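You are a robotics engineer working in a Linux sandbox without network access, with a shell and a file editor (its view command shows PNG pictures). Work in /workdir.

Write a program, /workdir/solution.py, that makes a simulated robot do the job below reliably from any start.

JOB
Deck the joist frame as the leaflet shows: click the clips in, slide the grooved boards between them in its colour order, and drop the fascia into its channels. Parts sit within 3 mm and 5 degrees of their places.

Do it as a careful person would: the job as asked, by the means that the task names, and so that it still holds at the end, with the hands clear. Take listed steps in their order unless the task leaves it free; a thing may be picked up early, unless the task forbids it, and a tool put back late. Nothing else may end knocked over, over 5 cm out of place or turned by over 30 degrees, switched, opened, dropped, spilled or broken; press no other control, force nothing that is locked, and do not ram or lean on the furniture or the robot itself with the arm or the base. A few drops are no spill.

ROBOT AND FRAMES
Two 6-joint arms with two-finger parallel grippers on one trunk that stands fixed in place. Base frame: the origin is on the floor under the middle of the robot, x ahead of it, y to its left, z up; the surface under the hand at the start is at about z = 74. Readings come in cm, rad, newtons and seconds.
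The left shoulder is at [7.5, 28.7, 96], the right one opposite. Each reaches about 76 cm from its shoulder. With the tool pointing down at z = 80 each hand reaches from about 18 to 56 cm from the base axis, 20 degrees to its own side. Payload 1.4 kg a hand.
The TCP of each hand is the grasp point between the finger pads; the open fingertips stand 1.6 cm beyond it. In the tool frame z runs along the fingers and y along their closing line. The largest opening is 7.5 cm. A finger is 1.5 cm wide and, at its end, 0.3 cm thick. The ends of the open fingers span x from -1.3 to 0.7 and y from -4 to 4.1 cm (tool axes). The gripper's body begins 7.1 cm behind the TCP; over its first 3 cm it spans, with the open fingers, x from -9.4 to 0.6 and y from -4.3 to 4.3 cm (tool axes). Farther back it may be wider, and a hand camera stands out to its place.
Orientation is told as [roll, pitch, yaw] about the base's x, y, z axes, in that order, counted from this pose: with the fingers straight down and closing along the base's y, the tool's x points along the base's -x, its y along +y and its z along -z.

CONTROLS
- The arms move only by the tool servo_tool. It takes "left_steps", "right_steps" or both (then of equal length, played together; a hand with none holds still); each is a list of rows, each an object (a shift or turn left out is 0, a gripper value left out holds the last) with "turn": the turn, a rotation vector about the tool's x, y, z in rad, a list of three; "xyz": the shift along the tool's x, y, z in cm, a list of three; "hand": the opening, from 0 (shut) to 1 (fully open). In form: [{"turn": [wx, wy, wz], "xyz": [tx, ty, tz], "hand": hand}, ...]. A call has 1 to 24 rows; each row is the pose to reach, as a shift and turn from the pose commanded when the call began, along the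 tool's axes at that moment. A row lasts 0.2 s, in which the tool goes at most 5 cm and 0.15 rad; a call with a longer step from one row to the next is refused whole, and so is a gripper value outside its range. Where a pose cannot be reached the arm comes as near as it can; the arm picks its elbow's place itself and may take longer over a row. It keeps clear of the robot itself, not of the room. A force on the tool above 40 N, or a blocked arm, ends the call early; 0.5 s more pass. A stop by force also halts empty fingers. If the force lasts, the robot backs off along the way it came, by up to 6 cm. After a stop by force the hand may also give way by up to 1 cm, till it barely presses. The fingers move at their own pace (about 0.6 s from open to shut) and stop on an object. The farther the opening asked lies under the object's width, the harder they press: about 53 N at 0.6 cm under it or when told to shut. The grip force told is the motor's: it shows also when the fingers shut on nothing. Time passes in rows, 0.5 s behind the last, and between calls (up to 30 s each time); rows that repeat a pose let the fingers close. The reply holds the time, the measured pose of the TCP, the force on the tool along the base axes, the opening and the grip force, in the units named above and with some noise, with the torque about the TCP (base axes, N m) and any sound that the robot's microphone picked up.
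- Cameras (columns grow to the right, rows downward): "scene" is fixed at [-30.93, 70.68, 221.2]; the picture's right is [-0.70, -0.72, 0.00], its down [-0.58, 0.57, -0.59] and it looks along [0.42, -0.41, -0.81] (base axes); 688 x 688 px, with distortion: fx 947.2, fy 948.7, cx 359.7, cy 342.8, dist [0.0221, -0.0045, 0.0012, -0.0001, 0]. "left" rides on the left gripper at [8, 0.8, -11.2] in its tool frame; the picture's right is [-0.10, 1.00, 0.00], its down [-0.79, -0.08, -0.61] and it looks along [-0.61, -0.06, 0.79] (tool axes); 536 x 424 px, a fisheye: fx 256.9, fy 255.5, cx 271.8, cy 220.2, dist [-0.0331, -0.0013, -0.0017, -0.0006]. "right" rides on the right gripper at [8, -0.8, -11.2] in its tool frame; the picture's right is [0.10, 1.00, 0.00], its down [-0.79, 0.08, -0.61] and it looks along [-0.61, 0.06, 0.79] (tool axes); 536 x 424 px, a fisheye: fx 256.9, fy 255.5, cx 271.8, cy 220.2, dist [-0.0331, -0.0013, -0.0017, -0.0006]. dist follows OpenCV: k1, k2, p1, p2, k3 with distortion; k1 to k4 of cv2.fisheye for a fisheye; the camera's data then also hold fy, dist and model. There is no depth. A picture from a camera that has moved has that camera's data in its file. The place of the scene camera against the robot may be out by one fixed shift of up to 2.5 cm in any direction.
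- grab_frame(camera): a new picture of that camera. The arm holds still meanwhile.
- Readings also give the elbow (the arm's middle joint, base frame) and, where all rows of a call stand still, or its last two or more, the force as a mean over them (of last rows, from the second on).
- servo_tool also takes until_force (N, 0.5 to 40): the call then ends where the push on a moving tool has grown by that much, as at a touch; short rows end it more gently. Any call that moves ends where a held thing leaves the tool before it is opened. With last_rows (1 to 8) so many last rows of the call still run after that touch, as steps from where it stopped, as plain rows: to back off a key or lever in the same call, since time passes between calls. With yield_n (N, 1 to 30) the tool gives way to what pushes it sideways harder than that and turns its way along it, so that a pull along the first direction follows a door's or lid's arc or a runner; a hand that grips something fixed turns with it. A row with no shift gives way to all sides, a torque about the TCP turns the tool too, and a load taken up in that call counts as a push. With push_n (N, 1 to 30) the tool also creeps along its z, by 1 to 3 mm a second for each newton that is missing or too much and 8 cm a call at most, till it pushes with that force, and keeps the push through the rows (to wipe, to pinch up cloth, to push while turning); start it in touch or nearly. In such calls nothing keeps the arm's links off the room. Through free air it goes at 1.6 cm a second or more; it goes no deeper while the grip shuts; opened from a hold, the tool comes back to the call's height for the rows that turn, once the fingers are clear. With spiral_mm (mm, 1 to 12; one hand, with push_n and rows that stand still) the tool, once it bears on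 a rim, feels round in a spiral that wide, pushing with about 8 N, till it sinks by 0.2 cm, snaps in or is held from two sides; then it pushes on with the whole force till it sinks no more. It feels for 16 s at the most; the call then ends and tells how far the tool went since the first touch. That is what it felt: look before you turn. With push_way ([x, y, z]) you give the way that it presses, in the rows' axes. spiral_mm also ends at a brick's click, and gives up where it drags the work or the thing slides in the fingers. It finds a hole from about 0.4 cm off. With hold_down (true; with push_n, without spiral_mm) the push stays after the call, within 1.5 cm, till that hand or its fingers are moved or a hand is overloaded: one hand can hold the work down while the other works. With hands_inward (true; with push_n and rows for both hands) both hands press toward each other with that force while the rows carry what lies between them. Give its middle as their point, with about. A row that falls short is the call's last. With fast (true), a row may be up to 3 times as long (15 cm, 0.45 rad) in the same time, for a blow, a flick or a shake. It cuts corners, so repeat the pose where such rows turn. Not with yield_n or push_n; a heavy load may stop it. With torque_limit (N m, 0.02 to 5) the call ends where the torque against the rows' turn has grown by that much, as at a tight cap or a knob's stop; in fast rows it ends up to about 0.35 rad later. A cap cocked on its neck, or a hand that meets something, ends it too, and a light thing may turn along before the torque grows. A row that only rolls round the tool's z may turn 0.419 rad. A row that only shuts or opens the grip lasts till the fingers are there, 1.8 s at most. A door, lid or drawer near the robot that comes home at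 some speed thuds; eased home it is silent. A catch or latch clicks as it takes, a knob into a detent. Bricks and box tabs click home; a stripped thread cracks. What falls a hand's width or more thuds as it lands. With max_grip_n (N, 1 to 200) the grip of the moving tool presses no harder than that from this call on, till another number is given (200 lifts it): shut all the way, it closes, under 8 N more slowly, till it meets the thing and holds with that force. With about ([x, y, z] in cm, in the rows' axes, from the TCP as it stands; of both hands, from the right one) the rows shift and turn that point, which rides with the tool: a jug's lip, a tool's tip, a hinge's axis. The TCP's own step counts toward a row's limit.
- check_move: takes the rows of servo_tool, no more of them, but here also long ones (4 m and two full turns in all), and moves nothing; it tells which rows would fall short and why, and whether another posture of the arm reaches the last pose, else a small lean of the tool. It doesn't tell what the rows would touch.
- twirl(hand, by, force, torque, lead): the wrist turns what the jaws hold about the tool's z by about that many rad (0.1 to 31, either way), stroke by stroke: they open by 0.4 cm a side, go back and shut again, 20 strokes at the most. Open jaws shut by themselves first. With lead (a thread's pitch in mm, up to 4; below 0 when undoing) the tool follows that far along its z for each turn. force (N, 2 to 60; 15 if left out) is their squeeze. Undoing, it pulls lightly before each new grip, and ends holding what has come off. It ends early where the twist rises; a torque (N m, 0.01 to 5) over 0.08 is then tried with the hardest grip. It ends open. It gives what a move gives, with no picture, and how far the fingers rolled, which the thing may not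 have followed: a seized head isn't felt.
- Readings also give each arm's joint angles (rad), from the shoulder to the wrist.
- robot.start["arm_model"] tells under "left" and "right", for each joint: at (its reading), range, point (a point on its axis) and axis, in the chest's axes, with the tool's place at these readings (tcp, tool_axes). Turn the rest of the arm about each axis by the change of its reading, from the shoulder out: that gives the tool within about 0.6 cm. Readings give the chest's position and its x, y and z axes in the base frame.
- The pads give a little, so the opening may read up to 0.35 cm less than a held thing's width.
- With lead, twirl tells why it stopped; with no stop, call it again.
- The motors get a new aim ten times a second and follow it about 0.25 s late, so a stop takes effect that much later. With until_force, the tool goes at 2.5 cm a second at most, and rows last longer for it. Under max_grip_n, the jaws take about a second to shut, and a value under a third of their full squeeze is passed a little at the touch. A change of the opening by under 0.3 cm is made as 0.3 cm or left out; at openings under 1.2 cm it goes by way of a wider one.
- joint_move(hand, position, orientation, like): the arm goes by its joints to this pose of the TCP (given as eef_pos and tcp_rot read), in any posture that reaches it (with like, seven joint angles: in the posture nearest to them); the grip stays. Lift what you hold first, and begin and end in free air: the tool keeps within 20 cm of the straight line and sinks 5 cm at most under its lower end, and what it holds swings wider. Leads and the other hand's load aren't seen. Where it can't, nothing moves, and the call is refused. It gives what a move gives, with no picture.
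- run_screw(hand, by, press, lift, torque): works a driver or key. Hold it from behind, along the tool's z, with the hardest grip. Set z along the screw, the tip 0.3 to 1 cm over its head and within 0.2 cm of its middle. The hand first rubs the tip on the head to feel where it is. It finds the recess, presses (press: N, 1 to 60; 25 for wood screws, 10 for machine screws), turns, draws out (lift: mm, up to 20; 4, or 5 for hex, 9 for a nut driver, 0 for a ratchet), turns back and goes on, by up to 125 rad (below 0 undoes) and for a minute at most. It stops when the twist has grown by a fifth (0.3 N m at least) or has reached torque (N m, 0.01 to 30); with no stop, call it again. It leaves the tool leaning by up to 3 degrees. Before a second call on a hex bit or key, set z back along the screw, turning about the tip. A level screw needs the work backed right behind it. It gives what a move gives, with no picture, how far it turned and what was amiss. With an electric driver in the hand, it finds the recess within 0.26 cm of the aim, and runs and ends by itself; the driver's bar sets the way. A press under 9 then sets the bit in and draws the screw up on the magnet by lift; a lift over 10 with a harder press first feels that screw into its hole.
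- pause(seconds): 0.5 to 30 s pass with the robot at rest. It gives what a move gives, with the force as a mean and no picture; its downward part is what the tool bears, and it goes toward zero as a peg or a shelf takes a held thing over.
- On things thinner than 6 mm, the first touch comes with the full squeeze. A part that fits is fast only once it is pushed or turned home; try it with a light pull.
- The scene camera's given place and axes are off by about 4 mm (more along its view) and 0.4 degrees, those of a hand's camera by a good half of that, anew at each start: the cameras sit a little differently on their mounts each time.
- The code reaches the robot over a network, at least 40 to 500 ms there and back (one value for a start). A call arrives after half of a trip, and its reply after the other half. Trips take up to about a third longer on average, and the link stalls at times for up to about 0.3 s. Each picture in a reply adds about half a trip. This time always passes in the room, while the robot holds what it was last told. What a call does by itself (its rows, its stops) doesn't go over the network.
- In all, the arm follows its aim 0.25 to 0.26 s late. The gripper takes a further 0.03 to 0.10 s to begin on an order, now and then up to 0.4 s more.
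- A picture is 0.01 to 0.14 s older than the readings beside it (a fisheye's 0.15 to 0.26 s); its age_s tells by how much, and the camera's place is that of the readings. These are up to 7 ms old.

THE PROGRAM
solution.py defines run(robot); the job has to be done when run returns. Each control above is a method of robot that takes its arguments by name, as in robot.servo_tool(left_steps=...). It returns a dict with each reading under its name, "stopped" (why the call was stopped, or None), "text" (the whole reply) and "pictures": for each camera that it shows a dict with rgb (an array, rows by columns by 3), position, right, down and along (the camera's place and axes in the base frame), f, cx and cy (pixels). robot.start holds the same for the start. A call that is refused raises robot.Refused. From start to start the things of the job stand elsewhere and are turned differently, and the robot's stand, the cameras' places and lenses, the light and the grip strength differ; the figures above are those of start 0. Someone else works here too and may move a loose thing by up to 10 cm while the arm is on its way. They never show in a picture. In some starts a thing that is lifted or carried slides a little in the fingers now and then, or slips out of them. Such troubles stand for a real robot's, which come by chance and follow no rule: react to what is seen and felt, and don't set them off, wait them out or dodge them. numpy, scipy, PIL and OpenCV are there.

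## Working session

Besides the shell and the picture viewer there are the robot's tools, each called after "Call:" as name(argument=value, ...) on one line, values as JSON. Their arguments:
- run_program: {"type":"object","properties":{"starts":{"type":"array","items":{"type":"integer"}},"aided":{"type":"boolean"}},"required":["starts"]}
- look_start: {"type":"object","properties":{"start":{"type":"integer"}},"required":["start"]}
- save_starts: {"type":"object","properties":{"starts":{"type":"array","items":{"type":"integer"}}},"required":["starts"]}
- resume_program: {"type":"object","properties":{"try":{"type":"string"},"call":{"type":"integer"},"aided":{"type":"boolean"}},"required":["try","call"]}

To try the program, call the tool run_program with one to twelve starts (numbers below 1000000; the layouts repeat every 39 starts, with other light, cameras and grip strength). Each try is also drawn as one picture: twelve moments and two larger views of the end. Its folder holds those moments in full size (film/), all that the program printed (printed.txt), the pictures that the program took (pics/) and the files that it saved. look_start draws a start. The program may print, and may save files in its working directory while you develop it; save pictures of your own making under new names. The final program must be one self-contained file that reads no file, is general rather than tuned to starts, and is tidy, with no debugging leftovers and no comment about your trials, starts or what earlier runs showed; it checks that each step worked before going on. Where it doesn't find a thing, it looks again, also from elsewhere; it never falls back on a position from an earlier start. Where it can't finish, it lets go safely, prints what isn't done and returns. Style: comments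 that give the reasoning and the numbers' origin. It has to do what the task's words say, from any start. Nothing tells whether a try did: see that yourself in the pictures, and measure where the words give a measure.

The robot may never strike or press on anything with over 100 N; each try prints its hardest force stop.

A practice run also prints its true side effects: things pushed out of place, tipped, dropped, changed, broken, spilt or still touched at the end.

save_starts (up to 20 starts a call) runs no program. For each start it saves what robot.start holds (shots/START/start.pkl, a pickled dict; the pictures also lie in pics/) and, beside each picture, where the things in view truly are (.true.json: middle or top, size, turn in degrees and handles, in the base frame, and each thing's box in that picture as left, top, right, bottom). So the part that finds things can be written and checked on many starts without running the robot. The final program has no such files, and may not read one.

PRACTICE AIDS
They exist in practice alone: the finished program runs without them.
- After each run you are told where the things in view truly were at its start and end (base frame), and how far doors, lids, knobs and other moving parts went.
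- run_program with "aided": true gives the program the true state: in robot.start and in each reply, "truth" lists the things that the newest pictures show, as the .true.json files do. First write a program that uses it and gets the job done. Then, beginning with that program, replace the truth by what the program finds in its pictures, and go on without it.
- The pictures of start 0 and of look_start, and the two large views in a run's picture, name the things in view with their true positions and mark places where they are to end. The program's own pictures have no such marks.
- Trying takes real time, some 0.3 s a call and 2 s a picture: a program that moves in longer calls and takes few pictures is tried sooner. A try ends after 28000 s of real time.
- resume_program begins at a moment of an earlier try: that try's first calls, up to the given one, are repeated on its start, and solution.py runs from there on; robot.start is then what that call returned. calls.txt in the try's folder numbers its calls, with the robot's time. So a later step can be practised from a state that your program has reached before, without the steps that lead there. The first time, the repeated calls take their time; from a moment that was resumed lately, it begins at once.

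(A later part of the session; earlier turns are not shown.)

```bash
cd /workdir && grep -n -E "fascia \[|Setback|FETCH fascia" runs/040_start70/trace.txt | cut -c1-150 | awk 'NR<22 || NR>42'; grep -h CARRY runs/040_*/trace.txt | sort | uniq -c; grep -n -E "force|40" runs/040_start85/trace.txt | grep -v until_force | grep -i -E "stop" | cut -c1-330
```

```text
19:spotted fascia [26.56 -8.32 81.5 ] [  0.    0.  -59.7]
420:   review fascia [1.]
552:   review fascia [1.]
657:   review fascia [1.]
826:   review fascia [1.]
828:FETCH fascia left 3 (np.float64(0.2822619686026026), 180) (0.0, 180)
863:  fascia [-9.85 -0.15  2.03] [-0.24  0.07 -0.  ] miss [-0.05 -0.15  0.05 -0.05 -0.15 -0.05]
872:  fascia [-9.62  0.02 -0.25] [-0.45  0.05 -0.09] miss [0.06 0.02 0.35 0.1  0.02 0.14]
878:  fascia [-9.26  0.58 -1.94] [ 3.94 -0.02 -0.08] miss [0.13 0.61 2.18 0.16 0.55 3.94]
883:  fascia [-9.34  0.55 -2.49] [ 6.35  0.16 -0.56] miss [-0.07  0.63 -1.21  0.19  0.47  1.63]
893:  fascia [-9.98 -0.31  1.91] [-0.05  0.18  0.21] miss [-0.14 -0.31  0.01 -0.23 -0.31 -0.01]
898:  fascia [-9.7  -0.04  1.86] [0.09 0.11 0.41] miss [ 0.2  -0.04 -0.02  0.01 -0.04  0.02]
907:  fascia [-9.49  0.03 -0.24] [-0.05  0.03  0.49] miss [0.32 0.03 0.27 0.1  0.03 0.25]
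917:  fascia [-9.85 -0.23  2.41] [-0.39 -0.55 -0.25] miss [-0.11 -0.23  0.09  0.01 -0.23 -0.09]
926:  fascia [-9.64  0.1  -0.32] [-0.29 -0.12 -0.45] miss [-0.04  0.1   0.24  0.16  0.1   0.11]
932:  fascia [-9.28  0.36 -1.84] [ 3.38  0.14 -0.17] miss [0.08 0.39 2.4  0.16 0.34 3.91]
937:  fascia [-9.32  0.38 -2.38] [ 5.81  0.43 -0.35] miss [-0.01  0.45 -0.98  0.16  0.32  1.61]
947:  fascia [-9.92 -0.32  1.77] [-0.08  0.04 -0.01] miss [-0.12 -0.32  0.02 -0.11 -0.32 -0.02]
952:  fascia [-9.75 -0.01  1.95] [ 0.28 -0.2   0.36] miss [ 0.13 -0.01 -0.06 -0.03 -0.01  0.06]
961:  fascia [-9.57  0.03 -0.16] [ 0.02 -0.28  0.41] miss [0.22 0.03 0.33 0.04 0.03 0.34]
967:  fascia [-9.28  0.33 -1.99] [ 3.99 -0.02 -0.21] miss [0.07 0.36 2.12 0.16 0.3  3.9 ]
     10 CARRY beige board 10.5
      8 CARRY fascia 10.5
     19 CARRY fascia 3.0
      5 CARRY fascia 6.0
      2 CARRY fascia 8.5
      9 CARRY grey board 10.5
      8 CARRY red board 10.5
602:   r t=565.8 n=12 at [47.47  6.24 84.02] lag [-0.01 -0.2   0.58] F [-3.5 -3.6 -0.4] gap 0.55/60  ['stops so far: 1, the hardest at 40 N', 'stopped in row 10 (right hand): the force on the tool passed its limit at 40 N (the readings are from after the stop); the commanded pose is now the measured one']
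607:   r t=567.7 n=12 at [47.34  5.94 85.56] lag [-0.31 -0.52  1.68] F [ 2.3  2.2 -1.4] gap 0.55/60  ["right hand out of reach, approached as far as the arm can: row 4 (row 4: the arm can't take that pose from this posture; short by 0.4 cm and 0.0 rad)", 'stops so far: 1, the hardest at 40 N']
614:   r t=572.0 n=7 at [48.39  0.61 89.72] lag [0.79 0.56 2.96] F [-5.  -5.6 -0.4] gap 0.55/60  ['stops so far: 1, the hardest at 40 N']
620:   r t=577.2 n=12 at [47.78  0.2  84.5 ] lag [-0.45 -0.42 -1.28] F [0.2 0.4 0.1] gap 0.55/60  ['stops so far: 1, the hardest at 40 N']
625:   r t=581.2 n=13 at [47.46  0.06 84.18] lag [-0.5  -0.42 -1.06] F [-0.3 -0.7 -0.5] gap 0.55/60  ['stops so far: 1, the hardest at 40 N']
630:   r t=583.7 n=7 at [47.68  0.09 82.8 ] lag [-0.36 -0.38 -0.52] F [-2.9 -4.1  0.1] gap 0.55/60  ['stops so far: 1, the hardest at 40 N']
632:   r t=585.3 n=3 at [47.69  0.05 82.76] lag [-0.35 -0.42 -0.56] F [-1.2 -1.5  0.5] gap 1.75/0  ['stops so far: 1, the hardest at 40 N']
633:   r t=587.2 n=6 at [47.08 -0.05 85.21] lag [-0.45 -0.53 -1.97] F [ 1.2  1.9 -1.1] gap 1.75/0  ['stops so far: 1, the hardest at 40 N']
635:   r t=592.4 n=21 at [ 28.2  -44.9  102.96] lag [0.2  0.1  0.96] F [-0.6  0.8 -1.7] gap 1.75/0  ['stops so far: 1, the hardest at 40 N']
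636:   l t=597.1 n=20 at [47.16  0.1  85.63] lag [-0.53  0.04 -0.66] F [-0.8  1.3  0.5] gap 1.75/0  ['stops so far: 1, the hardest at 40 N']
639:   l t=598.8 n=3 at [47.62 -0.   84.15] lag [-0.59 -0.01 -0.59] F [-0.1 -0.3  0.2] gap 1.75/0  ['stops so far: 1, the hardest at 40 N']
642:   l t=600.5 n=3 at [47.57  0.02 82.39] lag [-0.7  -0.05 -0.49] F [ 1.2 -0.2  0. ] gap 1.75/0  ['stops so far: 1, the hardest at 40 N']
644:   l t=602.0 n=3 at [47.6  -0.   82.44] lag [-0.67 -0.07 -0.44] F [ 0.9 -0.1  2.1] gap 0.55/60  ['stops so far: 1, the hardest at 40 N']
646:   l t=604.0 n=6 at [47.57  0.08 84.47] lag [-0.7   0.01 -1.41] F [ 0.6 -0.7 -0.7] gap 0.55/60  ['stops so far: 1, the hardest at 40 N']
647:   l t=606.2 n=7 at [46.8   6.34 85.88] lag [-0.79 -0.12 -0.96] F [ 1.7 -1.   0.6] gap 0.55/60  ['stops so far: 1, the hardest at 40 N']
652:   l t=609.5 n=11 at [47.79  6.56 84.43] lag [0.29 0.11 0.5 ] F [-0.2  0.7  0.5] gap 0.55/60  ['stops so far: 1, the hardest at 40 N']
657:   l t=612.8 n=11 at [47.45  6.6  83.78] lag [0.25 0.2  0.34] F [ 1.3 -0.9  0.9] gap 0.55/60  ['stops so far: 1, the hardest at 40 N']
662:   l t=616.8 n=12 at [47.49  6.47 84.02] lag [0.26 0.17 0.39] F [-0.1 -0.1 -0.2] gap 0.55/60  ['stops so far: 1, the hardest at 40 N']
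667:   l t=619.3 n=7 at [47.6   6.48 82.47] lag [0.41 0.16 0.64] F [0.4 0.4 2.4] gap 0.55/60  ['stops so far: 1, the hardest at 40 N']
670:   l t=628.3 n=3 at [47.45  6.53 82.18] lag [-0.07  0.01 -0.13] F [-0.3  0.6  2. ] gap 1.75/0  ['stops so far: 1, the hardest at 40 N']
671:   l t=630.3 n=6 at [46.57  6.85 84.8 ] lag [-0.46  0.33 -1.38] F [ 0.2  0.4 -0.5] gap 1.75/0  ['stops so far: 1, the hardest at 40 N']
674:   l t=635.0 n=19 at [ 28.46  45.26 101.66] lag [ 0.46  0.26 -0.34] F [-0.1 -0.6 -0.5] gap 1.75/0  ['stops so far: 1, the hardest at 40 N']
675:   r t=639.0 n=16 at [ 51.55 -23.06  83.52] lag [-0.46 -0.67 -0.66] F [-1.3  0.2  0.4] gap 1.75/0  ['stops so far: 1, the hardest at 40 N']
679:   r t=641.2 n=5 at [ 51.85 -22.5   81.15] lag [-0.05 -0.14  0.17] F [0.1 0.3 0.2] gap 1.75/0  ['stops so far: 1, the hardest at 40 N']
680:   r t=642.3 n=2 at [ 51.85 -22.42  80.81] lag [-0.1  -0.2  -0.01] F [-1.3 -0.5  0.8] gap 1.75/0  ['stops so far: 1, the hardest at 40 N']
684:   r t=644.0 n=3 at [ 52.   -22.31  79.31] lag [ 0.   -0.15  0.12] F [ 0.4 -1.2 -0.6] gap 1.75/0  ['stops so far: 1, the hardest at 40 N']
686:   r t=645.7 n=3 at [ 51.99 -22.32  79.26] lag [-0.01 -0.16  0.07] F [-1.6 -0.5  0.5] gap 0.55/60  ['stops so far: 1, the hardest at 40 N']
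688:   r t=647.6 n=6 at [ 51.8  -22.33  81.45] lag [-0.2  -0.17 -0.74] F [ 1.7  0.7 -1.1] gap 0.55/60  ['stops so far: 1, the hardest at 40 N']
689:   r t=651.2 n=14 at [47.86 -0.04 86.95] lag [ 0.09 -0.09  0.19] F [-0.3 -0.7  1. ] gap 0.55/60  ['stops so far: 1, the hardest at 40 N']
694:   r t=654.5 n=11 at [47.69  0.08 83.86] lag [ 0.1  -0.06  0.15] F [-0.1 -0.4  0.9] gap 0.55/60  ['stops so far: 1, the hardest at 40 N']
699:   r t=657.0 n=7 at [47.77  0.13 82.47] lag [0.17 0.02 0.44] F [2.7 2.1 3.2] gap 0.55/60  ['stops so far: 1, the hardest at 40 N']
702:   r t=664.0 n=3 at [47.71 -0.09 82.29] lag [-0.13 -0.08 -0.05] F [-0.4 -0.3  0.2] gap 1.75/0  ['stops so far: 1, the hardest at 40 N']
703:   r t=665.9 n=6 at [47.04 -0.3  85.33] lag [-0.31 -0.3  -0.88] F [-1.9 -1.9 -0.9] gap 1.75/0  ['stops so far: 1, the hardest at 40 N']
705:   r t=669.9 n=16 at [ 31.25 -27.27 101.82] lag [ 0.25 -0.27 -0.18] F [-1.  -0.5 -0.5] gap 1.75/0  ['stops so far: 1, the hardest at 40 N']
706:   r t=671.6 n=3 at [ 31.23 -27.26 101.92] lag [ 0.23 -0.26 -0.08] F [-0.2 -0.8  0.1] gap 7.47/0  ['stops so far: 1, the hardest at 40 N']
707:   l t=674.2 n=9 at [ 31.32  27.23 101.6 ] lag [ 0.32  0.23 -0.4 ] F [-0.1  0.7  0.5] gap 1.75/0  ['stops so far: 1, the hardest at 40 N']
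708:   l t=675.9 n=3 at [ 31.34  27.27 101.57] lag [ 0.34  0.27 -0.43] F [0.4 0.  1.1] gap 7.47/0  ['stops so far: 1, the hardest at 40 N']
719:   l t=690.4 n=9 at [ 28.54  45.33 101.62] lag [ 0.54  0.33 -0.38] F [-0.4 -1.1 -0.4] gap 7.47/0  ['stops so far: 1, the hardest at 40 N']
720:   r t=695.3 n=21 at [36.09 -9.92 87.37] lag [-0.17 -0.29  0.17] F [-1.8 -0.2 -1.3] gap 2.86/0  ['stops so far: 1, the hardest at 40 N']
725:   r t=697.5 n=5 at [36.01 -9.34 84.33] lag [-0.34 -0.    0.3 ] F [-0.9  0.1 -0.1] gap 2.86/0  ['stops so far: 1, the hardest at 40 N']
726:   r t=698.7 n=2 at [36.16 -9.52 84.18] lag [-0.37  0.11  0.28] F [-0.7  0.5  1.7] gap 2.86/0  ['stops so far: 1, the hardest at 40 N']
731:   r t=700.3 n=2 at [36.23 -9.67 84.1 ] lag [-0.36  0.08  0.18] F [-0.2  0.7  0.1] gap 2.86/0  ['stops so far: 1, the hardest at 40 N']
736:   r t=702.4 n=4 at [36.09 -9.69 81.35] lag [-0.5   0.02  0.33] F [-0.4  0.2  0.3] gap 2.86/0  ['stops so far: 1, the hardest at 40 N']
738:   r t=703.9 n=3 at [36.1  -9.76 81.27] lag [-0.49 -0.05  0.25] F [ 0.  -1.   1.4] gap 1.56/60  ['stops so far: 1, the hardest at 40 N']
739:   r t=705.4 n=4 at [35.85 -9.94 83.45] lag [-0.74 -0.23 -0.57] F [ 0.1  0.9 -3. ] gap 1.56/60  ['stops so far: 1, the hardest at 40 N']
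741:   r t=708.1 n=9 at [ 34.79 -17.39  84.02] lag [-0.55 -0.14 -0.33] F [ 0.4  0.3 -2.7] gap 1.56/60  ['stops so far: 1, the hardest at 40 N']
742:   r t=709.4 n=3 at [ 35.27 -17.23  82.75] lag [-0.62 -0.12  0.07] F [-0.1  0.3 -1. ] gap 1.56/60  ['stops so far: 1, the hardest at 40 N']
743:   r t=710.5 n=2 at [ 35.3  -17.25  82.37] lag [-0.66 -0.11  0.09] F [-0.1  0.2 -1.2] gap 1.56/59  ['stops so far: 1, the hardest at 40 N']
744:   r t=712.5 n=6 at [ 35.35 -17.29  81.19] lag [-0.61 -0.15  0.73] F [-0.7  0.2  5. ] gap 1.55/60  ['stops so far: 1, the hardest at 40 N']
746:   r t=714.0 n=3 at [ 35.52 -17.21  81.07] lag [-0.44 -0.07  0.61] F [-0.1 -0.7  1.7] gap 2.85/0  ['stops so far: 1, the hardest at 40 N']
747:   r t=716.2 n=7 at [ 35.52 -17.28  85.21] lag [-0.44 -0.14 -0.25] F [-0.2  0.2 -0.5] gap 2.85/0  ['stops so far: 1, the hardest at 40 N']
749:   r t=721.4 n=21 at [ 28.13 -45.   102.28] lag [0.13 0.   0.28] F [ 0.   0.7 -0.8] gap 2.85/0  ['stops so far: 1, the hardest at 40 N']
750:   l t=725.5 n=17 at [56.8  30.71 81.33] lag [-0.36  0.22 -0.85] F [-1.   0.   0.1] gap 6.87/0  ['stops so far: 1, the hardest at 40 N']
754:   l t=727.6 n=5 at [57.75 30.79 78.89] lag [-0.38  0.09 -1.14] F [0.  0.3 0.6] gap 6.87/0  ['stops so far: 1, the hardest at 40 N']
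758:   l t=729.6 n=4 at [57.76 30.9  76.35] lag [-0.42  0.04 -0.97] F [0.5 0.3 0.7] gap 6.87/0  ['stops so far: 1, the hardest at 40 N']
760:   l t=731.2 n=3 at [57.81 30.92 76.29] lag [-0.37  0.06 -1.03] F [ 3.4 -0.5  0.9] gap 5.57/60  ['stops so far: 1, the hardest at 40 N']
761:   l t=732.8 n=4 at [57.44 30.94 78.25] lag [-0.74  0.08 -2.07] F [-0.5 -0.4 -0.4] gap 5.57/60  ['stops so far: 1, the hardest at 40 N']
763:   l t=736.7 n=16 at [43.29 24.98 85.35] lag [-0.71  0.46 -1.5 ] F [ 5.6 -0.9 -2.5] gap 5.57/60  ['stops so far: 1, the hardest at 40 N']
764:   l t=740.7 n=16 at [28.05 16.41 83.91] lag [-0.72  0.39 -0.44] F [-0.7  0.8  0.1] gap 5.57/60  ['stops so far: 1, the hardest at 40 N']
768:   r t=750.3 n=20 at [46.93  0.83 95.82] lag [-0.38 -0.22 -0.18] F [-0.9 -0.1 -0.2] gap 1.45/0  ['stops so far: 1, the hardest at 40 N']
773:   l t=753.2 n=5 at [30.38 15.39 81.59] lag [-0.98  0.58 -0.73] F [-0.9  0.6 -0.6] gap 5.57/60  ['stops so far: 1, the hardest at 40 N']
774:   l t=754.4 n=2 at [30.67 15.23 81.75] lag [-0.96  0.61 -0.86] F [-1.5  0.3 -1.8] gap 5.57/60  ['stops so far: 1, the hardest at 40 N']
781:   l t=757.7 n=7 at [31.93 15.2  81.23] lag [-0.84  0.58 -0.4 ] F [-0.8 -0.3  1.4] gap 5.57/60  ['stops so far: 1, the hardest at 40 N']
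788:   l t=763.6 n=21 at [34.03 15.25 81.19] lag [-0.48  0.49 -0.51] F [-1.3  1.1 -0.9] gap 5.57/60  ['stops so far: 1, the hardest at 40 N']
791:   l t=765.6 n=6 at [37.04 15.38 81.21] lag [-0.47  0.62 -0.49] F [-1.9  0.8  1.3] gap 5.57/60  ['stops so far: 1, the hardest at 40 N']
794:   l t=767.5 n=6 at [39.84 15.41 81.23] lag [-0.63  0.64 -0.47] F [-1.6  1.2  2.4] gap 5.57/60  ['stops so far: 1, the hardest at 40 N']
803:   l t=769.9 n=3 at [39.8  15.42 81.06] lag [-0.53  0.51 -0.37] F [-0.8  0.9  2.5] gap 5.57/60  ['stops so far: 1, the hardest at 40 N']
812:   l t=773.0 n=7 at [41.64 15.59 81.09] lag [-0.91  0.67 -0.34] F [-2.2  0.5  3.7] gap 5.57/60  ['stops so far: 1, the hardest at 40 N']
819:   l t=775.2 n=2 at [41.67 15.68 81.11] lag [-0.42  0.29 -0.32] F [ 1.1 -2.2  4.5] gap 5.57/60  ['stops so far: 1, the hardest at 40 N']
820:   l t=776.6 n=3 at [41.63 15.65 81.1 ] lag [-0.46  0.26 -0.33] F [-0.5 -0.8  1.5] gap 6.17/0  ['stops so far: 1, the hardest at 40 N']
821:   l t=778.6 n=6 at [40.05 15.78 84.45] lag [-0.04  0.4  -1.15] F [ 0.6 -0.8 -0.2] gap 6.87/0  ['stops so far: 1, the hardest at 40 N']
822:   l t=780.8 n=7 at [35.89 16.41 84.63] lag [-0.45  0.38 -0.82] F [ 0.4 -0.3 -0.6] gap 3.37/0  ['stops so far: 1, the hardest at 40 N']
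827:   l t=783.5 n=5 at [37.48 15.86 81.76] lag [ 0.16 -0.18  0.31] F [0.5 0.  0.2] gap 3.37/0  ['stops so far: 1, the hardest at 40 N']
828:   l t=784.7 n=2 at [37.24 16.01 81.37] lag [ 0.08 -0.2   0.22] F [-0.3  0.8  0.2] gap 3.37/0  ['stops so far: 1, the hardest at 40 N']
829:   l t=789.0 n=18 at [40.68 16.06 81.49] lag [-0.05 -0.16  0.19] F [-1.3 -0.5  0.3] gap 3.37/0  ['stops so far: 1, the hardest at 40 N']
830:   l t=791.8 n=10 at [43.28 16.25 81.46] lag [-1.62  0.04  0.2 ] F [-10.    0.1   8.4] gap 3.37/0  ['stops so far: 1, the hardest at 40 N']
831:   l t=792.9 n=2 at [42.24 16.25 81.29] lag [-0.04  0.2  -0.16] F [ 1.7 -1.4 -1.3] gap 3.37/0  ['stops so far: 1, the hardest at 40 N']
832:   l t=794.4 n=4 at [41.27 16.04 85.22] lag [-0.01 -0.   -0.23] F [ 0.9  0.  -0.8] gap 3.37/0  ['stops so far: 1, the hardest at 40 N']
837:   r t=799.1 n=14 at [ 31.3  -27.   102.15] lag [ 0.3  -0.    0.15] F [0.4 1.  0.4] gap 1.45/0  ['stops so far: 1, the hardest at 40 N']
838:   r t=800.9 n=3 at [ 31.13 -27.01 102.15] lag [ 0.13 -0.01  0.15] F [ 0.6 -0.9 -0.2] gap 7.5/0  ['stops so far: 1, the hardest at 40 N']
839:   l t=803.8 n=11 at [ 31.03  26.98 101.86] lag [ 0.03 -0.02 -0.14] F [-0.8  0.1 -1. ] gap 3.37/0  ['stops so far: 1, the hardest at 40 N']
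840:   l t=805.4 n=3 at [ 31.05  27.01 101.98] lag [ 0.05  0.01 -0.02] F [-0.1 -0.5 -0.5] gap 7.5/0  ['stops so far: 1, the hardest at 40 N']
850:   r t=809.0 n=9 at [ 28.03 -45.11 102.27] lag [ 0.03 -0.11  0.27] F [-0.8  0.3 -0.7] gap 7.5/0  ['stops so far: 1, the hardest at 40 N']
851:   l t=813.0 n=16 at [49.99 49.54 82.7 ] lag [ 0.3  -0.14  0.52] F [-1.2  0.4  0.7] gap 6.9/0  ['stops so far: 1, the hardest at 40 N']
855:   l t=815.3 n=6 at [49.85 50.47 79.01] lag [ 0.26 -0.36  0.35] F [-4.2 -1.7  0.1] gap 6.9/0  ['stops so far: 1, the hardest at 40 N']
856:   l t=816.5 n=2 at [50.06 50.72 79.19] lag [ 0.43 -0.32  0.37] F [-2.  -1.5 -0.5] gap 6.9/0  ['stops so far: 1, the hardest at 40 N']
857:   l t=817.6 n=2 at [49.77 50.76 78.99] lag [ 0.31 -0.25  0.18] F [ 0.7  0.5 -0.1] gap 6.9/0  ['stops so far: 1, the hardest at 40 N']
861:   l t=819.5 n=4 at [50.   50.81 76.54] lag [ 0.49 -0.24  0.54] F [0.  0.  1.1] gap 6.9/0  ['stops so far: 1, the hardest at 40 N']
862:   l t=820.6 n=2 at [49.69 50.71 76.01] lag [ 0.36 -0.32  0.37] F [-0.1  0.1  0.5] gap 6.9/0  ['stops so far: 1, the hardest at 40 N']
864:   l t=822.2 n=3 at [49.76 50.73 75.87] lag [ 0.43 -0.3   0.23] F [1.6 0.3 1. ] gap 5.57/60  ['stops so far: 1, the hardest at 40 N']
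865:   l t=823.7 n=4 at [49.28 50.39 77.79] lag [-0.05 -0.64 -0.85] F [-5.7 -2.1 -1.5] gap 5.57/60  ['stops so far: 1, the hardest at 40 N']
867:   l t=829.0 n=22 at [39.15 30.91 86.24] lag [-0.38 -0.06 -0.27] F [ 3.2  0.  -1. ] gap 5.57/60  ['stops so far: 1, the hardest at 40 N']
< truncated lines 121-173 >
... 0.04  0.18 -0.36] F [ 0.2 -0.8 -0.3] gap 0.0/46  ['stops so far: 1, the hardest at 40 N']
1037:   l t=1019.5 n=3 at [ 31.04  27.13 101.64] lag [ 0.04  0.13 -0.36] F [-0.2 -0.2 -0.5] gap 7.49/0  ['stops so far: 1, the hardest at 40 N']
1038:   r t=1022.0 n=9 at [ 31.06 -27.02 102.23] lag [ 0.06 -0.02  0.23] F [-0.7  0.1 -0.2] gap 1.53/0  ['stops so far: 1, the hardest at 40 N']
1039:   r t=1023.8 n=3 at [ 31.1  -26.97 102.25] lag [0.1  0.03 0.25] F [-0.7 -1.1 -0.6] gap 7.5/0  ['stops so far: 1, the hardest at 40 N']
1049:   r t=1027.6 n=9 at [ 28.38 -45.04 102.44] lag [ 0.38 -0.04  0.44] F [-0.6  1.5 -1. ] gap 7.5/0  ['stops so far: 1, the hardest at 40 N']
1050:   l t=1031.8 n=17 at [49.24 51.04 81.93] lag [-0.73  0.28 -0.25] F [ 0.4 -0.2  0.9] gap 6.89/0  ['stops so far: 1, the hardest at 40 N']
1054:   l t=1033.9 n=5 at [49.16 50.53 78.6 ] lag [-1.18  0.39 -0.82] F [ 0.2  0.4 -0.1] gap 6.89/0  ['stops so far: 1, the hardest at 40 N']
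1055:   l t=1035.0 n=2 at [49.86 50.66 79.5 ] lag [-0.92  0.63 -0.5 ] F [-0.9  0.  -0.4] gap 6.89/0  ['stops so far: 1, the hardest at 40 N']
1056:   l t=1036.2 n=2 at [49.32 50.28 78.79] lag [-1.2   0.49 -0.89] F [ 1.3  1.2 -0.2] gap 6.89/0  ['stops so far: 1, the hardest at 40 N']
1060:   l t=1037.7 n=2 at [49.56 50.18 79.02] lag [-1.27  0.42 -1.05] F [-1.8 -0.7  0.4] gap 6.89/0  ['stops so far: 1, the hardest at 40 N']
1064:   l t=1039.5 n=4 at [49.91 50.38 77.  ] lag [-1.05  0.55 -0.23] F [-0.4 -1.3  0.9] gap 6.89/0  ['stops so far: 1, the hardest at 40 N']
1065:   l t=1040.7 n=2 at [49.58 50.25 75.99] lag [-1.16  0.54 -0.42] F [-0.3  0.  -0.3] gap 6.89/0  ['stops so far: 1, the hardest at 40 N']
1067:   l t=1042.2 n=3 at [49.61 50.26 75.99] lag [-1.13  0.55 -0.42] F [1.4 1.3 1.3] gap 5.57/60  ['stops so far: 1, the hardest at 40 N']
1068:   l t=1043.9 n=4 at [49.23 50.02 77.79] lag [-1.51  0.31 -1.62] F [-1.2 -0.7 -3.5] gap 5.57/60  ['stops so far: 1, the hardest at 40 N']
1070:   l t=1049.1 n=22 at [38.25 31.26 85.67] lag [-1.23  0.48 -0.82] F [ 3.6  1.2 -1.2] gap 5.57/60  ['stops so far: 1, the hardest at 40 N']
1071:   l t=1054.1 n=21 at [27.5  10.15 83.69] lag [-1.25  0.53 -0.3 ] F [-0.3  0.1 -0.8] gap 5.57/61  ['stops so far: 1, the hardest at 40 N']
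1075:   r t=1063.4 n=16 at [43.33 -9.35 96.2 ] lag [-0.   0.   0.2] F [-2.1 -1.6 -0.1] gap 1.53/0  ['stops so far: 1, the hardest at 40 N']
1080:   l t=1066.3 n=6 at [30.31  8.44 81.34] lag [-0.18  0.27 -0.06] F [-0.8 -0.5 -1.1] gap 5.57/60  ['stops so far: 1, the hardest at 40 N']
1081:   l t=1067.5 n=2 at [30.57  8.22 81.37] lag [-0.1   0.32 -0.09] F [-0.6  0.  -0.7] gap 5.57/60  ['stops so far: 1, the hardest at 40 N']
1088:   l t=1070.9 n=8 at [31.72  8.11 80.86] lag [-0.13  0.21  0.55] F [-2.5  0.1  2.8] gap 5.57/60  ['stops so far: 1, the hardest at 40 N']
1095:   l t=1077.1 n=21 at [31.96  8.63 80.6 ] lag [-1.62  0.38  0.52] F [-6.8  0.5  4.7] gap 5.57/60  ['stops so far: 1, the hardest at 40 N']
1100:   l t=1080.2 n=12 at [30.05  8.14 81.01] lag [-0.12  0.24 -0.45] F [-0.4  0.1 -2.9] gap 5.57/60  ['stops so far: 1, the hardest at 40 N']
1101:   l t=1081.4 n=2 at [31.05  7.93 81.76] lag [ 0.04 -0.04 -0.01] F [-1.5  0.3 -1.3] gap 5.57/59  ['stops so far: 1, the hardest at 40 N']
1102:   l t=1082.6 n=2 at [30.89  8.17 81.27] lag [ 0.04 -0.08 -0.06] F [-0.8  0.  -0.9] gap 5.57/60  ['stops so far: 1, the hardest at 40 N']
1107:   l t=1084.7 n=2 at [30.64  8.38 81.17] lag [ 0.02 -0.04 -0.12] F [ 0.  -0.6 -0.6] gap 5.57/60  ['stops so far: 1, the hardest at 40 N']
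1114:   l t=1088.3 n=9 at [32.    8.45 80.5 ] lag [0.19 0.03 0.52] F [-1.   0.1  3.2] gap 5.57/60  ['stops so far: 1, the hardest at 40 N']
1121:   l t=1094.2 n=21 at [33.99  8.71 80.67] lag [ 0.44 -0.08  0.49] F [-3.2  2.4  2.5] gap 5.57/60  ['stops so far: 1, the hardest at 40 N']
1124:   l t=1096.2 n=6 at [37.    8.72 80.8 ] lag [ 0.45 -0.07  0.62] F [-0.9  0.2  0.6] gap 5.57/60  ['stops so far: 1, the hardest at 40 N']
1127:   l t=1098.2 n=6 at [39.77  8.76 80.91] lag [ 0.22 -0.04  0.73] F [-1.1  1.   0.3] gap 5.57/60  ['stops so far: 1, the hardest at 40 N']
1136:   l t=1100.7 n=3 at [39.89  8.67 80.7 ] lag [ 0.38 -0.02  0.78] F [ 1.3 -1.9  3. ] gap 5.57/60  ['stops so far: 1, the hardest at 40 N']
1145:   l t=1104.2 n=8 at [41.73  8.71 80.77] lag [-0.07  0.02  0.85] F [-2.8 -0.3  0.5] gap 5.57/60  ['stops so far: 1, the hardest at 40 N']
1152:   l t=1106.2 n=1 at [41.74  8.7  80.75] lag [-0.03 -0.    0.83] F [-1.8  0.8  1.7] gap 5.57/60  ['stops so far: 1, the hardest at 40 N']
1153:   l t=1107.8 n=3 at [41.8   8.71 80.64] lag [0.03 0.01 0.72] F [-1.7  0.9  1. ] gap 6.17/0  ['stops so far: 1, the hardest at 40 N']
1154:   l t=1110.0 n=7 at [40.19  8.67 85.15] lag [ 0.42 -0.03  0.01] F [ 1.1 -0.9  0.4] gap 6.87/0  ['stops so far: 1, the hardest at 40 N']
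1155:   l t=1112.4 n=8 at [36.45  9.62 85.53] lag [ 0.15 -0.01  0.07] F [ 0.4 -0.6 -0.7] gap 3.37/0  ['stops so far: 1, the hardest at 40 N']
1160:   l t=1115.4 n=6 at [37.51  9.49 81.89] lag [ 0.36 -0.16  0.51] F [-0.5 -0.2  0.4] gap 3.37/0  ['stops so far: 1, the hardest at 40 N']
1161:   l t=1116.5 n=2 at [37.39  9.66 81.43] lag [ 0.46 -0.13  0.48] F [ 0.  -1.1 -0.2] gap 3.37/0  ['stops so far: 1, the hardest at 40 N']
1162:   l t=1120.7 n=17 at [40.49  9.68 81.57] lag [ 0.15 -0.12  0.47] F [-1.3  0.4 -0.4] gap 3.37/0  ['stops so far: 1, the hardest at 40 N']
1163:   l t=1123.4 n=10 at [43.39  9.89 81.47] lag [-1.32  0.12  0.48] F [-8.6  1.5  7.2] gap 3.35/0  ['stops so far: 1, the hardest at 40 N']
1164:   l t=1124.7 n=2 at [42.65  9.81 81.45] lag [ 0.29  0.17 -0.01] F [ 3.1 -2.8 -1. ] gap 3.37/0  ['stops so far: 1, the hardest at 40 N']
1165:   l t=1126.2 n=4 at [41.55  9.75 85.43] lag [ 0.19  0.11 -0.03] F [ 0.2  0.  -0.8] gap 3.37/0  ['stops so far: 1, the hardest at 40 N']
1171:   l t=1129.3 n=6 at [42.35  9.37 82.02] lag [ 0.34 -0.17  0.54] F [-0.5  0.1  1.3] gap 3.37/0  ['stops so far: 1, the hardest at 40 N']
1172:   l t=1130.5 n=2 at [42.27  9.69 81.52] lag [ 0.4  -0.12  0.6 ] F [ 0.2 -0.7  0.4] gap 3.37/0  ['stops so far: 1, the hardest at 40 N']
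1173:   l t=1133.2 n=10 at [43.45  9.95 81.28] lag [-2.51  0.18  0.42] F [-11.4   2.6   9.2] gap 3.35/0  ['stops so far: 1, the hardest at 40 N']
1174:   l t=1134.3 n=2 at [42.45  9.86 81.42] lag [ 0.09  0.22 -0.04] F [ 2.3 -2.1 -1. ] gap 3.37/0  ['stops so far: 1, the hardest at 40 N']
1175:   l t=1135.9 n=4 at [41.51  9.7  85.42] lag [ 0.15  0.06 -0.04] F [ 0.1  0.1 -0.3] gap 3.37/0  ['stops so far: 1, the hardest at 40 N']
1180:   r t=1139.7 n=10 at [ 31.41 -26.93 102.29] lag [0.41 0.07 0.29] F [ 1.1  0.5 -0.1] gap 1.53/0  ['stops so far: 1, the hardest at 40 N']
1181:   r t=1141.5 n=3 at [ 31.38 -26.93 102.23] lag [0.38 0.07 0.23] F [0.7 0.2 0.5] gap 7.46/0  ['stops so far: 1, the hardest at 40 N']
1182:   l t=1144.8 n=13 at [ 31.06  26.76 101.95] lag [ 0.06 -0.24 -0.05] F [-0.1  0.1 -0.5] gap 3.37/0  ['stops so far: 1, the hardest at 40 N']
1183:   l t=1146.5 n=3 at [ 31.    26.69 102.02] lag [-0.   -0.31  0.02] F [ 0.  -0.4 -0.4] gap 7.5/0  ['stops so far: 1, the hardest at 40 N']
1192:   r t=1150.2 n=9 at [ 28.37 -44.98 102.28] lag [0.37 0.02 0.28] F [-0.2  0.4 -0.9] gap 7.46/0  ['stops so far: 1, the hardest at 40 N']
1193:   l t=1155.8 n=24 at [33.49 28.73 82.56] lag [ 0.33 -0.12  0.38] F [ 0.3 -0.4  0.5] gap 6.9/0  ['stops so far: 1, the hardest at 40 N']
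1197:   l t=1158.1 n=6 at [33.27 29.29 79.06] lag [ 0.43 -0.06  0.27] F [-0.1 -0.8  1.2] gap 6.9/0  ['stops so far: 1, the hardest at 40 N']
1201:   l t=1160.3 n=5 at [33.26 29.39 76.28] lag [0.6  0.   0.37] F [ 0.2 -0.5  0.8] gap 6.9/0  ['stops so far: 1, the hardest at 40 N']
1203:   l t=1161.8 n=3 at [33.15 29.34 76.23] lag [ 0.49 -0.05  0.32] F [-0.5  0.3  1. ] gap 5.56/60  ['stops so far: 1, the hardest at 40 N']
1204:   l t=1163.4 n=4 at [32.72 29.25 78.8 ] lag [ 0.06 -0.14 -0.11] F [-0.4 -1.7 -4.2] gap 5.56/60  ['stops so far: 1, the hardest at 40 N']
1206:   l t=1167.3 n=15 at [31.09 18.23 86.7 ] lag [ 0.   -0.04 -0.08] F [-1.2  0.  -0.5] gap 5.56/60  ['stops so far: 1, the hardest at 40 N']
1207:   l t=1171.0 n=15 at [28.91  3.35 84.29] lag [0.06 0.13 0.01] F [ 1.   0.  -0.8] gap 5.56/60  ['stops so far: 1, the hardest at 40 N']
1211:   r t=1179.8 n=15 at [ 47.19 -15.79  96.13] lag [-0.15 -0.04  0.13] F [-1.1 -0.6 -0.4] gap 1.55/0  ['stops so far: 1, the hardest at 40 N']
1216:   l t=1182.4 n=4 at [30.33  2.02 82.25] lag [0.04 0.16 0.03] F [ 0.7 -0.2 -0.5] gap 5.56/60  ['stops so far: 1, the hardest at 40 N']
1223:   l t=1185.8 n=8 at [31.61  2.01 81.53] lag [0.07 0.14 0.45] F [-1.5  0.4  1.9] gap 5.56/60  ['stops so far: 1, the hardest at 40 N']
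1230:   l t=1191.8 n=21 at [33.54  2.21 81.55] lag [0.27 0.18 0.25] F [-1.   1.2 -0.2] gap 5.56/60  ['stops so far: 1, the hardest at 40 N']
1233:   l t=1193.7 n=6 at [36.58  2.22 81.58] lag [0.31 0.19 0.28] F [-1.9  2.5  0.9] gap 5.56/60  ['stops so far: 1, the hardest at 40 N']
1236:   l t=1195.7 n=6 at [39.57  2.33 81.64] lag [0.3  0.29 0.34] F [-0.8  0.6 -0.6] gap 5.56/60  ['stops so far: 1, the hardest at 40 N']
1245:   l t=1198.0 n=3 at [39.63  2.18 81.43] lag [0.43 0.18 0.42] F [ 1.2 -1.5  1.6] gap 5.56/60  ['stops so far: 1, the hardest at 40 N']
1254:   l t=1201.2 n=7 at [41.34  2.38 81.49] lag [-0.06  0.37  0.48] F [-3.2  2.6  1.1] gap 5.56/60  ['stops so far: 1, the hardest at 40 N']
1261:   l t=1203.2 n=1 at [41.38  2.42 81.54] lag [0.01 0.15 0.53] F [ 0.4 -1.1  1.4] gap 5.56/59  ['stops so far: 1, the hardest at 40 N']
1262:   l t=1204.5 n=3 at [41.43  2.46 81.52] lag [0.06 0.19 0.51] F [0.6 0.3 1.3] gap 6.16/0  ['stops so far: 1, the hardest at 40 N']
1263:   l t=1206.6 n=7 at [39.8   2.18 85.92] lag [ 0.43 -0.08 -0.1 ] F [-1.4  1.8 -0.5] gap 6.86/0  ['stops so far: 1, the hardest at 40 N']
1264:   l t=1208.8 n=7 at [36.46  3.37 85.41] lag [ 0.25  0.14 -0.05] F [ 1.2 -1.  -0.7] gap 3.36/0  ['stops so far: 1, the hardest at 40 N']
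1269:   l t=1211.7 n=6 at [37.33  3.01 81.9 ] lag [ 0.37 -0.09  0.39] F [-0.6  0.9 -0.1] gap 3.36/0  ['stops so far: 1, the hardest at 40 N']
1270:   l t=1212.9 n=2 at [37.25  3.14 81.56] lag [ 0.41 -0.19  0.5 ] F [-0.2 -0.8  0.3] gap 3.36/0  ['stops so far: 1, the hardest at 40 N']
1271:   l t=1217.1 n=17 at [40.52  3.3  81.62] lag [ 0.22 -0.03  0.41] F [-1.9  0.4 -0.1] gap 3.36/0  ['stops so far: 1, the hardest at 40 N']
1272:   l t=1219.8 n=10 at [43.23  3.57 81.52] lag [-1.42  0.29  0.47] F [-7.8  1.5  5.9] gap 3.37/1  ['stops so far: 1, the hardest at 40 N']
1273:   l t=1221.0 n=2 at [42.49  3.6  81.33] lag [ 0.26  0.35 -0.13] F [ 1.9 -1.9 -1.9] gap 3.36/0  ['stops so far: 1, the hardest at 40 N']
1274:   l t=1222.5 n=4 at [41.65  3.29 85.28] lag [ 0.42  0.05 -0.18] F [ 0.8  0.  -0.3] gap 3.36/0  ['stops so far: 1, the hardest at 40 N']
1279:   l t=1227.3 n=14 at [ 30.99  26.88 101.95] lag [-0.01 -0.12 -0.05] F [ 0.1  0.5 -0.2] gap 3.36/0  ['stops so far: 1, the hardest at 40 N']
1280:   l t=1229.0 n=3 at [ 30.97  26.84 102.05] lag [-0.03 -0.16  0.05] F [ 0.3 -0.2 -0.4] gap 7.49/0  ['stops so far: 1, the hardest at 40 N']
1281:   r t=1231.8 n=10 at [ 31.5  -26.91 102.23] lag [0.5  0.09 0.23] F [ 1.6 -0.5  0.3] gap 1.55/0  ['stops so far: 1, the hardest at 40 N']
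1282:   r t=1233.6 n=3 at [ 31.33 -26.92 102.22] lag [0.33 0.08 0.22] F [-0.7  1.2  0.7] gap 7.5/0  ['stops so far: 1, the hardest at 40 N']
1290:   r t=1237.6 n=9 at [ 28.32 -44.96 102.24] lag [0.32 0.04 0.24] F [0.4 1.2 0.1] gap 7.5/0  ['stops so far: 1, the hardest at 40 N']
1291:   l t=1242.4 n=20 at [ 35.9  -17.13  87.66] lag [0.55 0.   0.47] F [-1.4  1.9 -0.8] gap 2.9/0  ['stops so far: 1, the hardest at 40 N']
1296:   l t=1244.6 n=5 at [ 34.97 -17.01  84.01] lag [0.71 0.12 0.3 ] F [ 3.2 -4.9  0.9] gap 2.9/0  ['stops so far: 1, the hardest at 40 N']
1297:   l t=1245.8 n=2 at [ 34.62 -17.12  83.85] lag [ 0.52  0.13 -0.04] F [ 0.7 -0.7  0.6] gap 2.9/0  ['stops so far: 1, the hardest at 40 N']
1298:   l t=1247.0 n=2 at [ 34.74 -17.2   84.18] lag [ 0.45  0.06 -0.05] F [-0.8  0.9 -0.3] gap 2.9/0  ['stops so far: 1, the hardest at 40 N']
1303:   l t=1248.6 n=2 at [ 35.09 -17.26  84.54] lag [ 0.5  -0.07  0.3 ] F [-4.5  5.8  0.2] gap 2.9/0  ['stops so far: 1, the hardest at 40 N']
1308:   l t=1250.7 n=5 at [ 35.13 -17.09  81.45] lag [ 0.41 -0.03  0.57] F [-0.7  0.4  0.2] gap 2.9/0  ['stops so far: 1, the hardest at 40 N']
1309:   l t=1251.9 n=2 at [ 35.12 -17.01  80.95] lag [0.31 0.09 0.33] F [-1.4  1.6  0.6] gap 2.9/0  ['stops so far: 1, the hardest at 40 N']
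1311:   l t=1253.4 n=3 at [ 35.21 -17.06  81.01] lag [0.4  0.04 0.39] F [-1.7  1.4  0.6] gap 1.56/60  ['stops so far: 1, the hardest at 40 N']
1312:   l t=1254.9 n=4 at [ 34.87 -16.63  82.25] lag [ 0.06  0.47 -1.37] F [ 0.8 -1.5 -2.1] gap 1.56/60  ['stops so far: 1, the hardest at 40 N']
1314:   l t=1259.7 n=20 at [36.49 10.06 83.53] lag [ 0.07  0.28 -0.42] F [ 2.5 -1.7 -2.2] gap 1.56/60  ['stops so far: 1, the hardest at 40 N']
1315:   l t=1264.5 n=20 at [38.02 34.04 83.96] lag [0.17 0.01 0.01] F [-1.5 -0.3 -1.8] gap 1.56/60  ['stops so far: 1, the hardest at 40 N']
1317:   r t=1272.6 n=17 at [43.33 -5.25 96.05] lag [0.01 0.11 0.05] F [-2.2 -1.1 -1.1] gap 1.55/0  ['stops so far: 1, the hardest at 40 N']
1321:   l t=1277.8 n=20 at [37.68 10.39 83.78] lag [-0.22  0.36 -0.17] F [-0.7  0.4 -1.1] gap 1.56/60  ['stops so far: 1, the hardest at 40 N']
1323:   l t=1280.6 n=10 at [42.36 10.18 89.92] lag [-0.04  0.14 -0.03] F [-1.1  0.4 -2.7] gap 1.56/61  ['stops so far: 1, the hardest at 40 N']
1326:   l t=1283.0 n=5 at [43.65 11.22 87.44] lag [-0.06  0.27 -0.07] F [-1.3  1.  -2. ] gap 1.56/60  ['stops so far: 1, the hardest at 40 N']
1327:   l t=1284.2 n=2 at [43.69 11.07 87.49] lag [-0.05  0.24 -0.05] F [-1.   0.6 -1.6] gap 1.56/60  ['stops so far: 1, the hardest at 40 N']
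1332:   l t=1287.1 n=6 at [43.86 11.04 86.26] lag [0.   0.25 0.14] F [ 0.4 -0.3 -0.9] gap 1.56/60  ['stops so far: 1, the hardest at 40 N']
1336:   l t=1289.9 n=5 at [43.81 10.97 85.11] lag [-0.    0.14  0.17] F [-3.4  1.6 -1.4] gap 1.56/60  ['stops so far: 1, the hardest at 40 N']
1341:   l t=1296.3 n=24 at [44.27 11.11 83.2 ] lag [-0.29  0.23  0.13] F [-0.9  0.1 -0.8] gap 1.56/60  ['stops so far: 1, the hardest at 40 N']
1342:   l t=1297.9 n=4 at [44.22 11.04 82.98] lag [-0.14  0.16  0.47] F [0.6 0.5 2.7] gap 1.56/60  ['stops so far: 1, the hardest at 40 N']
1348:   l t=1300.6 n=3 at [44.08 11.06 83.  ] lag [-0.28  0.18  0.49] F [-0.4  0.2  1.9] gap 2.35/0  ['stops so far: 1, the hardest at 40 N']
1349:   l t=1302.3 n=5 at [44.48 10.84 85.47] lag [ 0.12 -0.04 -0.04] F [-0.7 -0.9 -0.5] gap 2.36/0  ['stops so far: 1, the hardest at 40 N']
1354:   r t=1306.3 n=11 at [ 31.67 -26.98 102.2 ] lag [0.67 0.02 0.2 ] F [0.1 0.2 0.3] gap 1.55/0  ['stops so far: 1, the hardest at 40 N']
1355:   l t=1311.3 n=21 at [ 30.97  26.75 101.93] lag [-0.03 -0.25 -0.07] F [ 0.1  0.  -1.3] gap 2.36/0  ['stops so far: 1, the hardest at 40 N']
```

```bash
cd /workdir && sed -n 572,608p runs/040_start85/trace.txt | grep -v "pic " | cut -c1-170; sed -n 873,884p runs/040_start70/trace.txt | cut -c1-170
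```

```text
   l t=534.1 n=24 at [47.52 12.83 82.28] lag [15.55 -6.5   9.75] F [-0.8  1.6  3.3] gap 0.55/60 {'until_force': 22} ['heard: snap', "stopped in row 19 (left hand): the fo
   l t=535.7 n=3 at [47.45 12.79 82.21] lag [-0.07 -0.04 -0.07] F [ 0.9 -1.   1.2] gap 1.75/0  
   l t=537.6 n=6 at [46.25 13.03 84.74] lag [-0.76  0.19 -1.4 ] F [-0.1 -0.7 -1.1] gap 1.75/0  
MARK clip 6 call 266 t 537.6
HOP ('seat', (2.5, 1.9)) right 30 (-5.0, -3.2)
   l t=542.2 n=18 at [ 28.21  45.18 101.56] lag [ 0.21  0.18 -0.44] F [-1.6 -1.  -1. ] gap 1.75/0  
   r t=546.3 n=17 at [ 53.26 -19.18  84.71] lag [ 0.72 -0.51  0.53] F [0.  0.1 1.1] gap 1.75/0  
   clip holder 1.00/111 moved [-0.74  0.1  -0.18] [0.3  2.   1.02]
   at [ 50.28 -20.36  76.  ] [ 0.    0.   -3.73] twist [ 4.07 -2.66  1.17]
   r t=548.6 n=6 at [ 52.32 -18.81  81.13] lag [ 0.05 -0.23  0.14] F [-0.5  0.2  1.3] gap 1.75/0  
   r t=549.8 n=2 at [ 52.28 -18.62  80.89] lag [ 0.07 -0.26  0.05] F [0.1 0.1 0.8] gap 1.75/0  
   clip holder 1.00/140 moved [-0.02 -0.04  0.04] [-0.11  0.05  0.19]
   at [ 50.26 -20.37  76.  ] [ 0.    0.   -3.55] twist [ 4.17 -2.71  1.17]
   r t=551.5 n=3 at [ 52.31 -18.53  79.2 ] lag [ 0.13 -0.2   0.07] F [ 0.8 -0.2  0.2] gap 1.75/0  
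  grasp off [-0.28  0.06  1.52] [-179.53   30.29 -179.96]
   r t=553.0 n=3 at [ 52.35 -18.54  79.23] lag [ 0.17 -0.21  0.1 ] F [-0.3 -1.2  1.6] gap 0.55/60  
  held [1.17 0.   3.06] [180.   -30.28 180.  ] tip [-0.24  0.    1.55] [180.    30.28 180.  ]
   r t=555.0 n=6 at [ 51.9  -18.63  81.28] lag [-0.28 -0.3  -0.85] F [ 0.  -1.7 -1.7] gap 0.55/60  
   r t=558.7 n=15 at [46.34  5.11 86.75] lag [ 0.08 -0.03  0.02] F [1.8 1.6 1.3] gap 0.55/60  
   clip 0.98/49 moved [0.17 0.   0.05] [ 0.04 -1.54  0.2 ]
   frame 0.89/208 offset [-0.7   0.12  0.18] twist [ 4.65 -0.1   0.82]
  clip at [-1.82 -1.31  4.13] [ 0.52  1.36 -0.37]
   r t=562.7 n=14 at [47.75  6.46 84.26] lag [ 0.14 -0.02  0.43] F [-6.1 -5.5 -1. ] gap 0.55/60  
   clip 0.94/47 moved [ 0.03  0.01 -0.03] [0.09 0.15 0.  ]
   frame 0.88/199 offset [-0.87 -0.12  0.17] twist [ 4.66 -0.11  0.86]
  clip at [-0.03 -0.2   2.03] [ 0.6  -0.51  0.26]
   r t=565.8 n=12 at [47.47  6.24 84.02] lag [-0.01 -0.2   0.58] F [-3.5 -3.6 -0.4] gap 0.55/60  ['stops so far: 1, the hardest at 40 N', 'stopped in row 10 (right hand):
   clip 0.85/47 moved [ 0.03  0.01 -0.  ] [ 0.11 -0.3  -0.05]
   frame 0.86/196 offset [-0.97 -0.16  0.15] twist [ 4.57 -0.17  0.74]
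  clip at [-0.29 -0.26  1.77] [-0.2   0.34  0.52]
   r t=567.7 n=12 at [47.34  5.94 85.56] lag [-0.31 -0.52  1.68] F [ 2.3  2.2 -1.4] gap 0.55/60  ["right hand out of reach, approached as far as the arm can: row 4 (row 4
   l t=748.8 n=24 at [35.3  10.84 84.73] lag [-0.16  0.34  1.07] F [-0.5 -1.1  4.6] gap 1.56/58  
   l t=750.7 n=6 at [35.22 10.58 83.93] lag [-0.04  0.08  1.27] F [-1.1  0.2  5.9] gap 1.56/58  
   pic 122 right
   watch 0.92/184 off [ 0.06 -0.06  0.24] [-0.08  3.91 -0.4 ]
   watch 0.91/173 off [ 0.07 -0.06  0.25] [-0.07  3.98 -0.36]
  fascia [-9.26  0.58 -1.94] [ 3.94 -0.02 -0.08] miss [0.13 0.61 2.18 0.16 0.55 3.94]
   l t=755.4 n=16 at [35.24 10.25 83.24] lag [-0.02  0.35  0.98] F [-0.5 -2.9  4.8] gap 1.56/58  
   pic 123 right
   watch 0.86/176 off [-0.01 -0.09  0.12] [ 0.19  1.38 -0.5 ]
   watch 0.86/176 off [-0.01 -0.1   0.13] [ 0.23  1.36 -0.52]
  fascia [-9.34  0.55 -2.49] [ 6.35  0.16 -0.56] miss [-0.07  0.63 -1.21  0.19  0.47  1.63]
   l t=759.1 n=11 at [34.86 10.18 87.32] lag [ 0.1   0.28 -0.43] F [ 0.2 -0.1 -2.2] gap 1.56/58  
```

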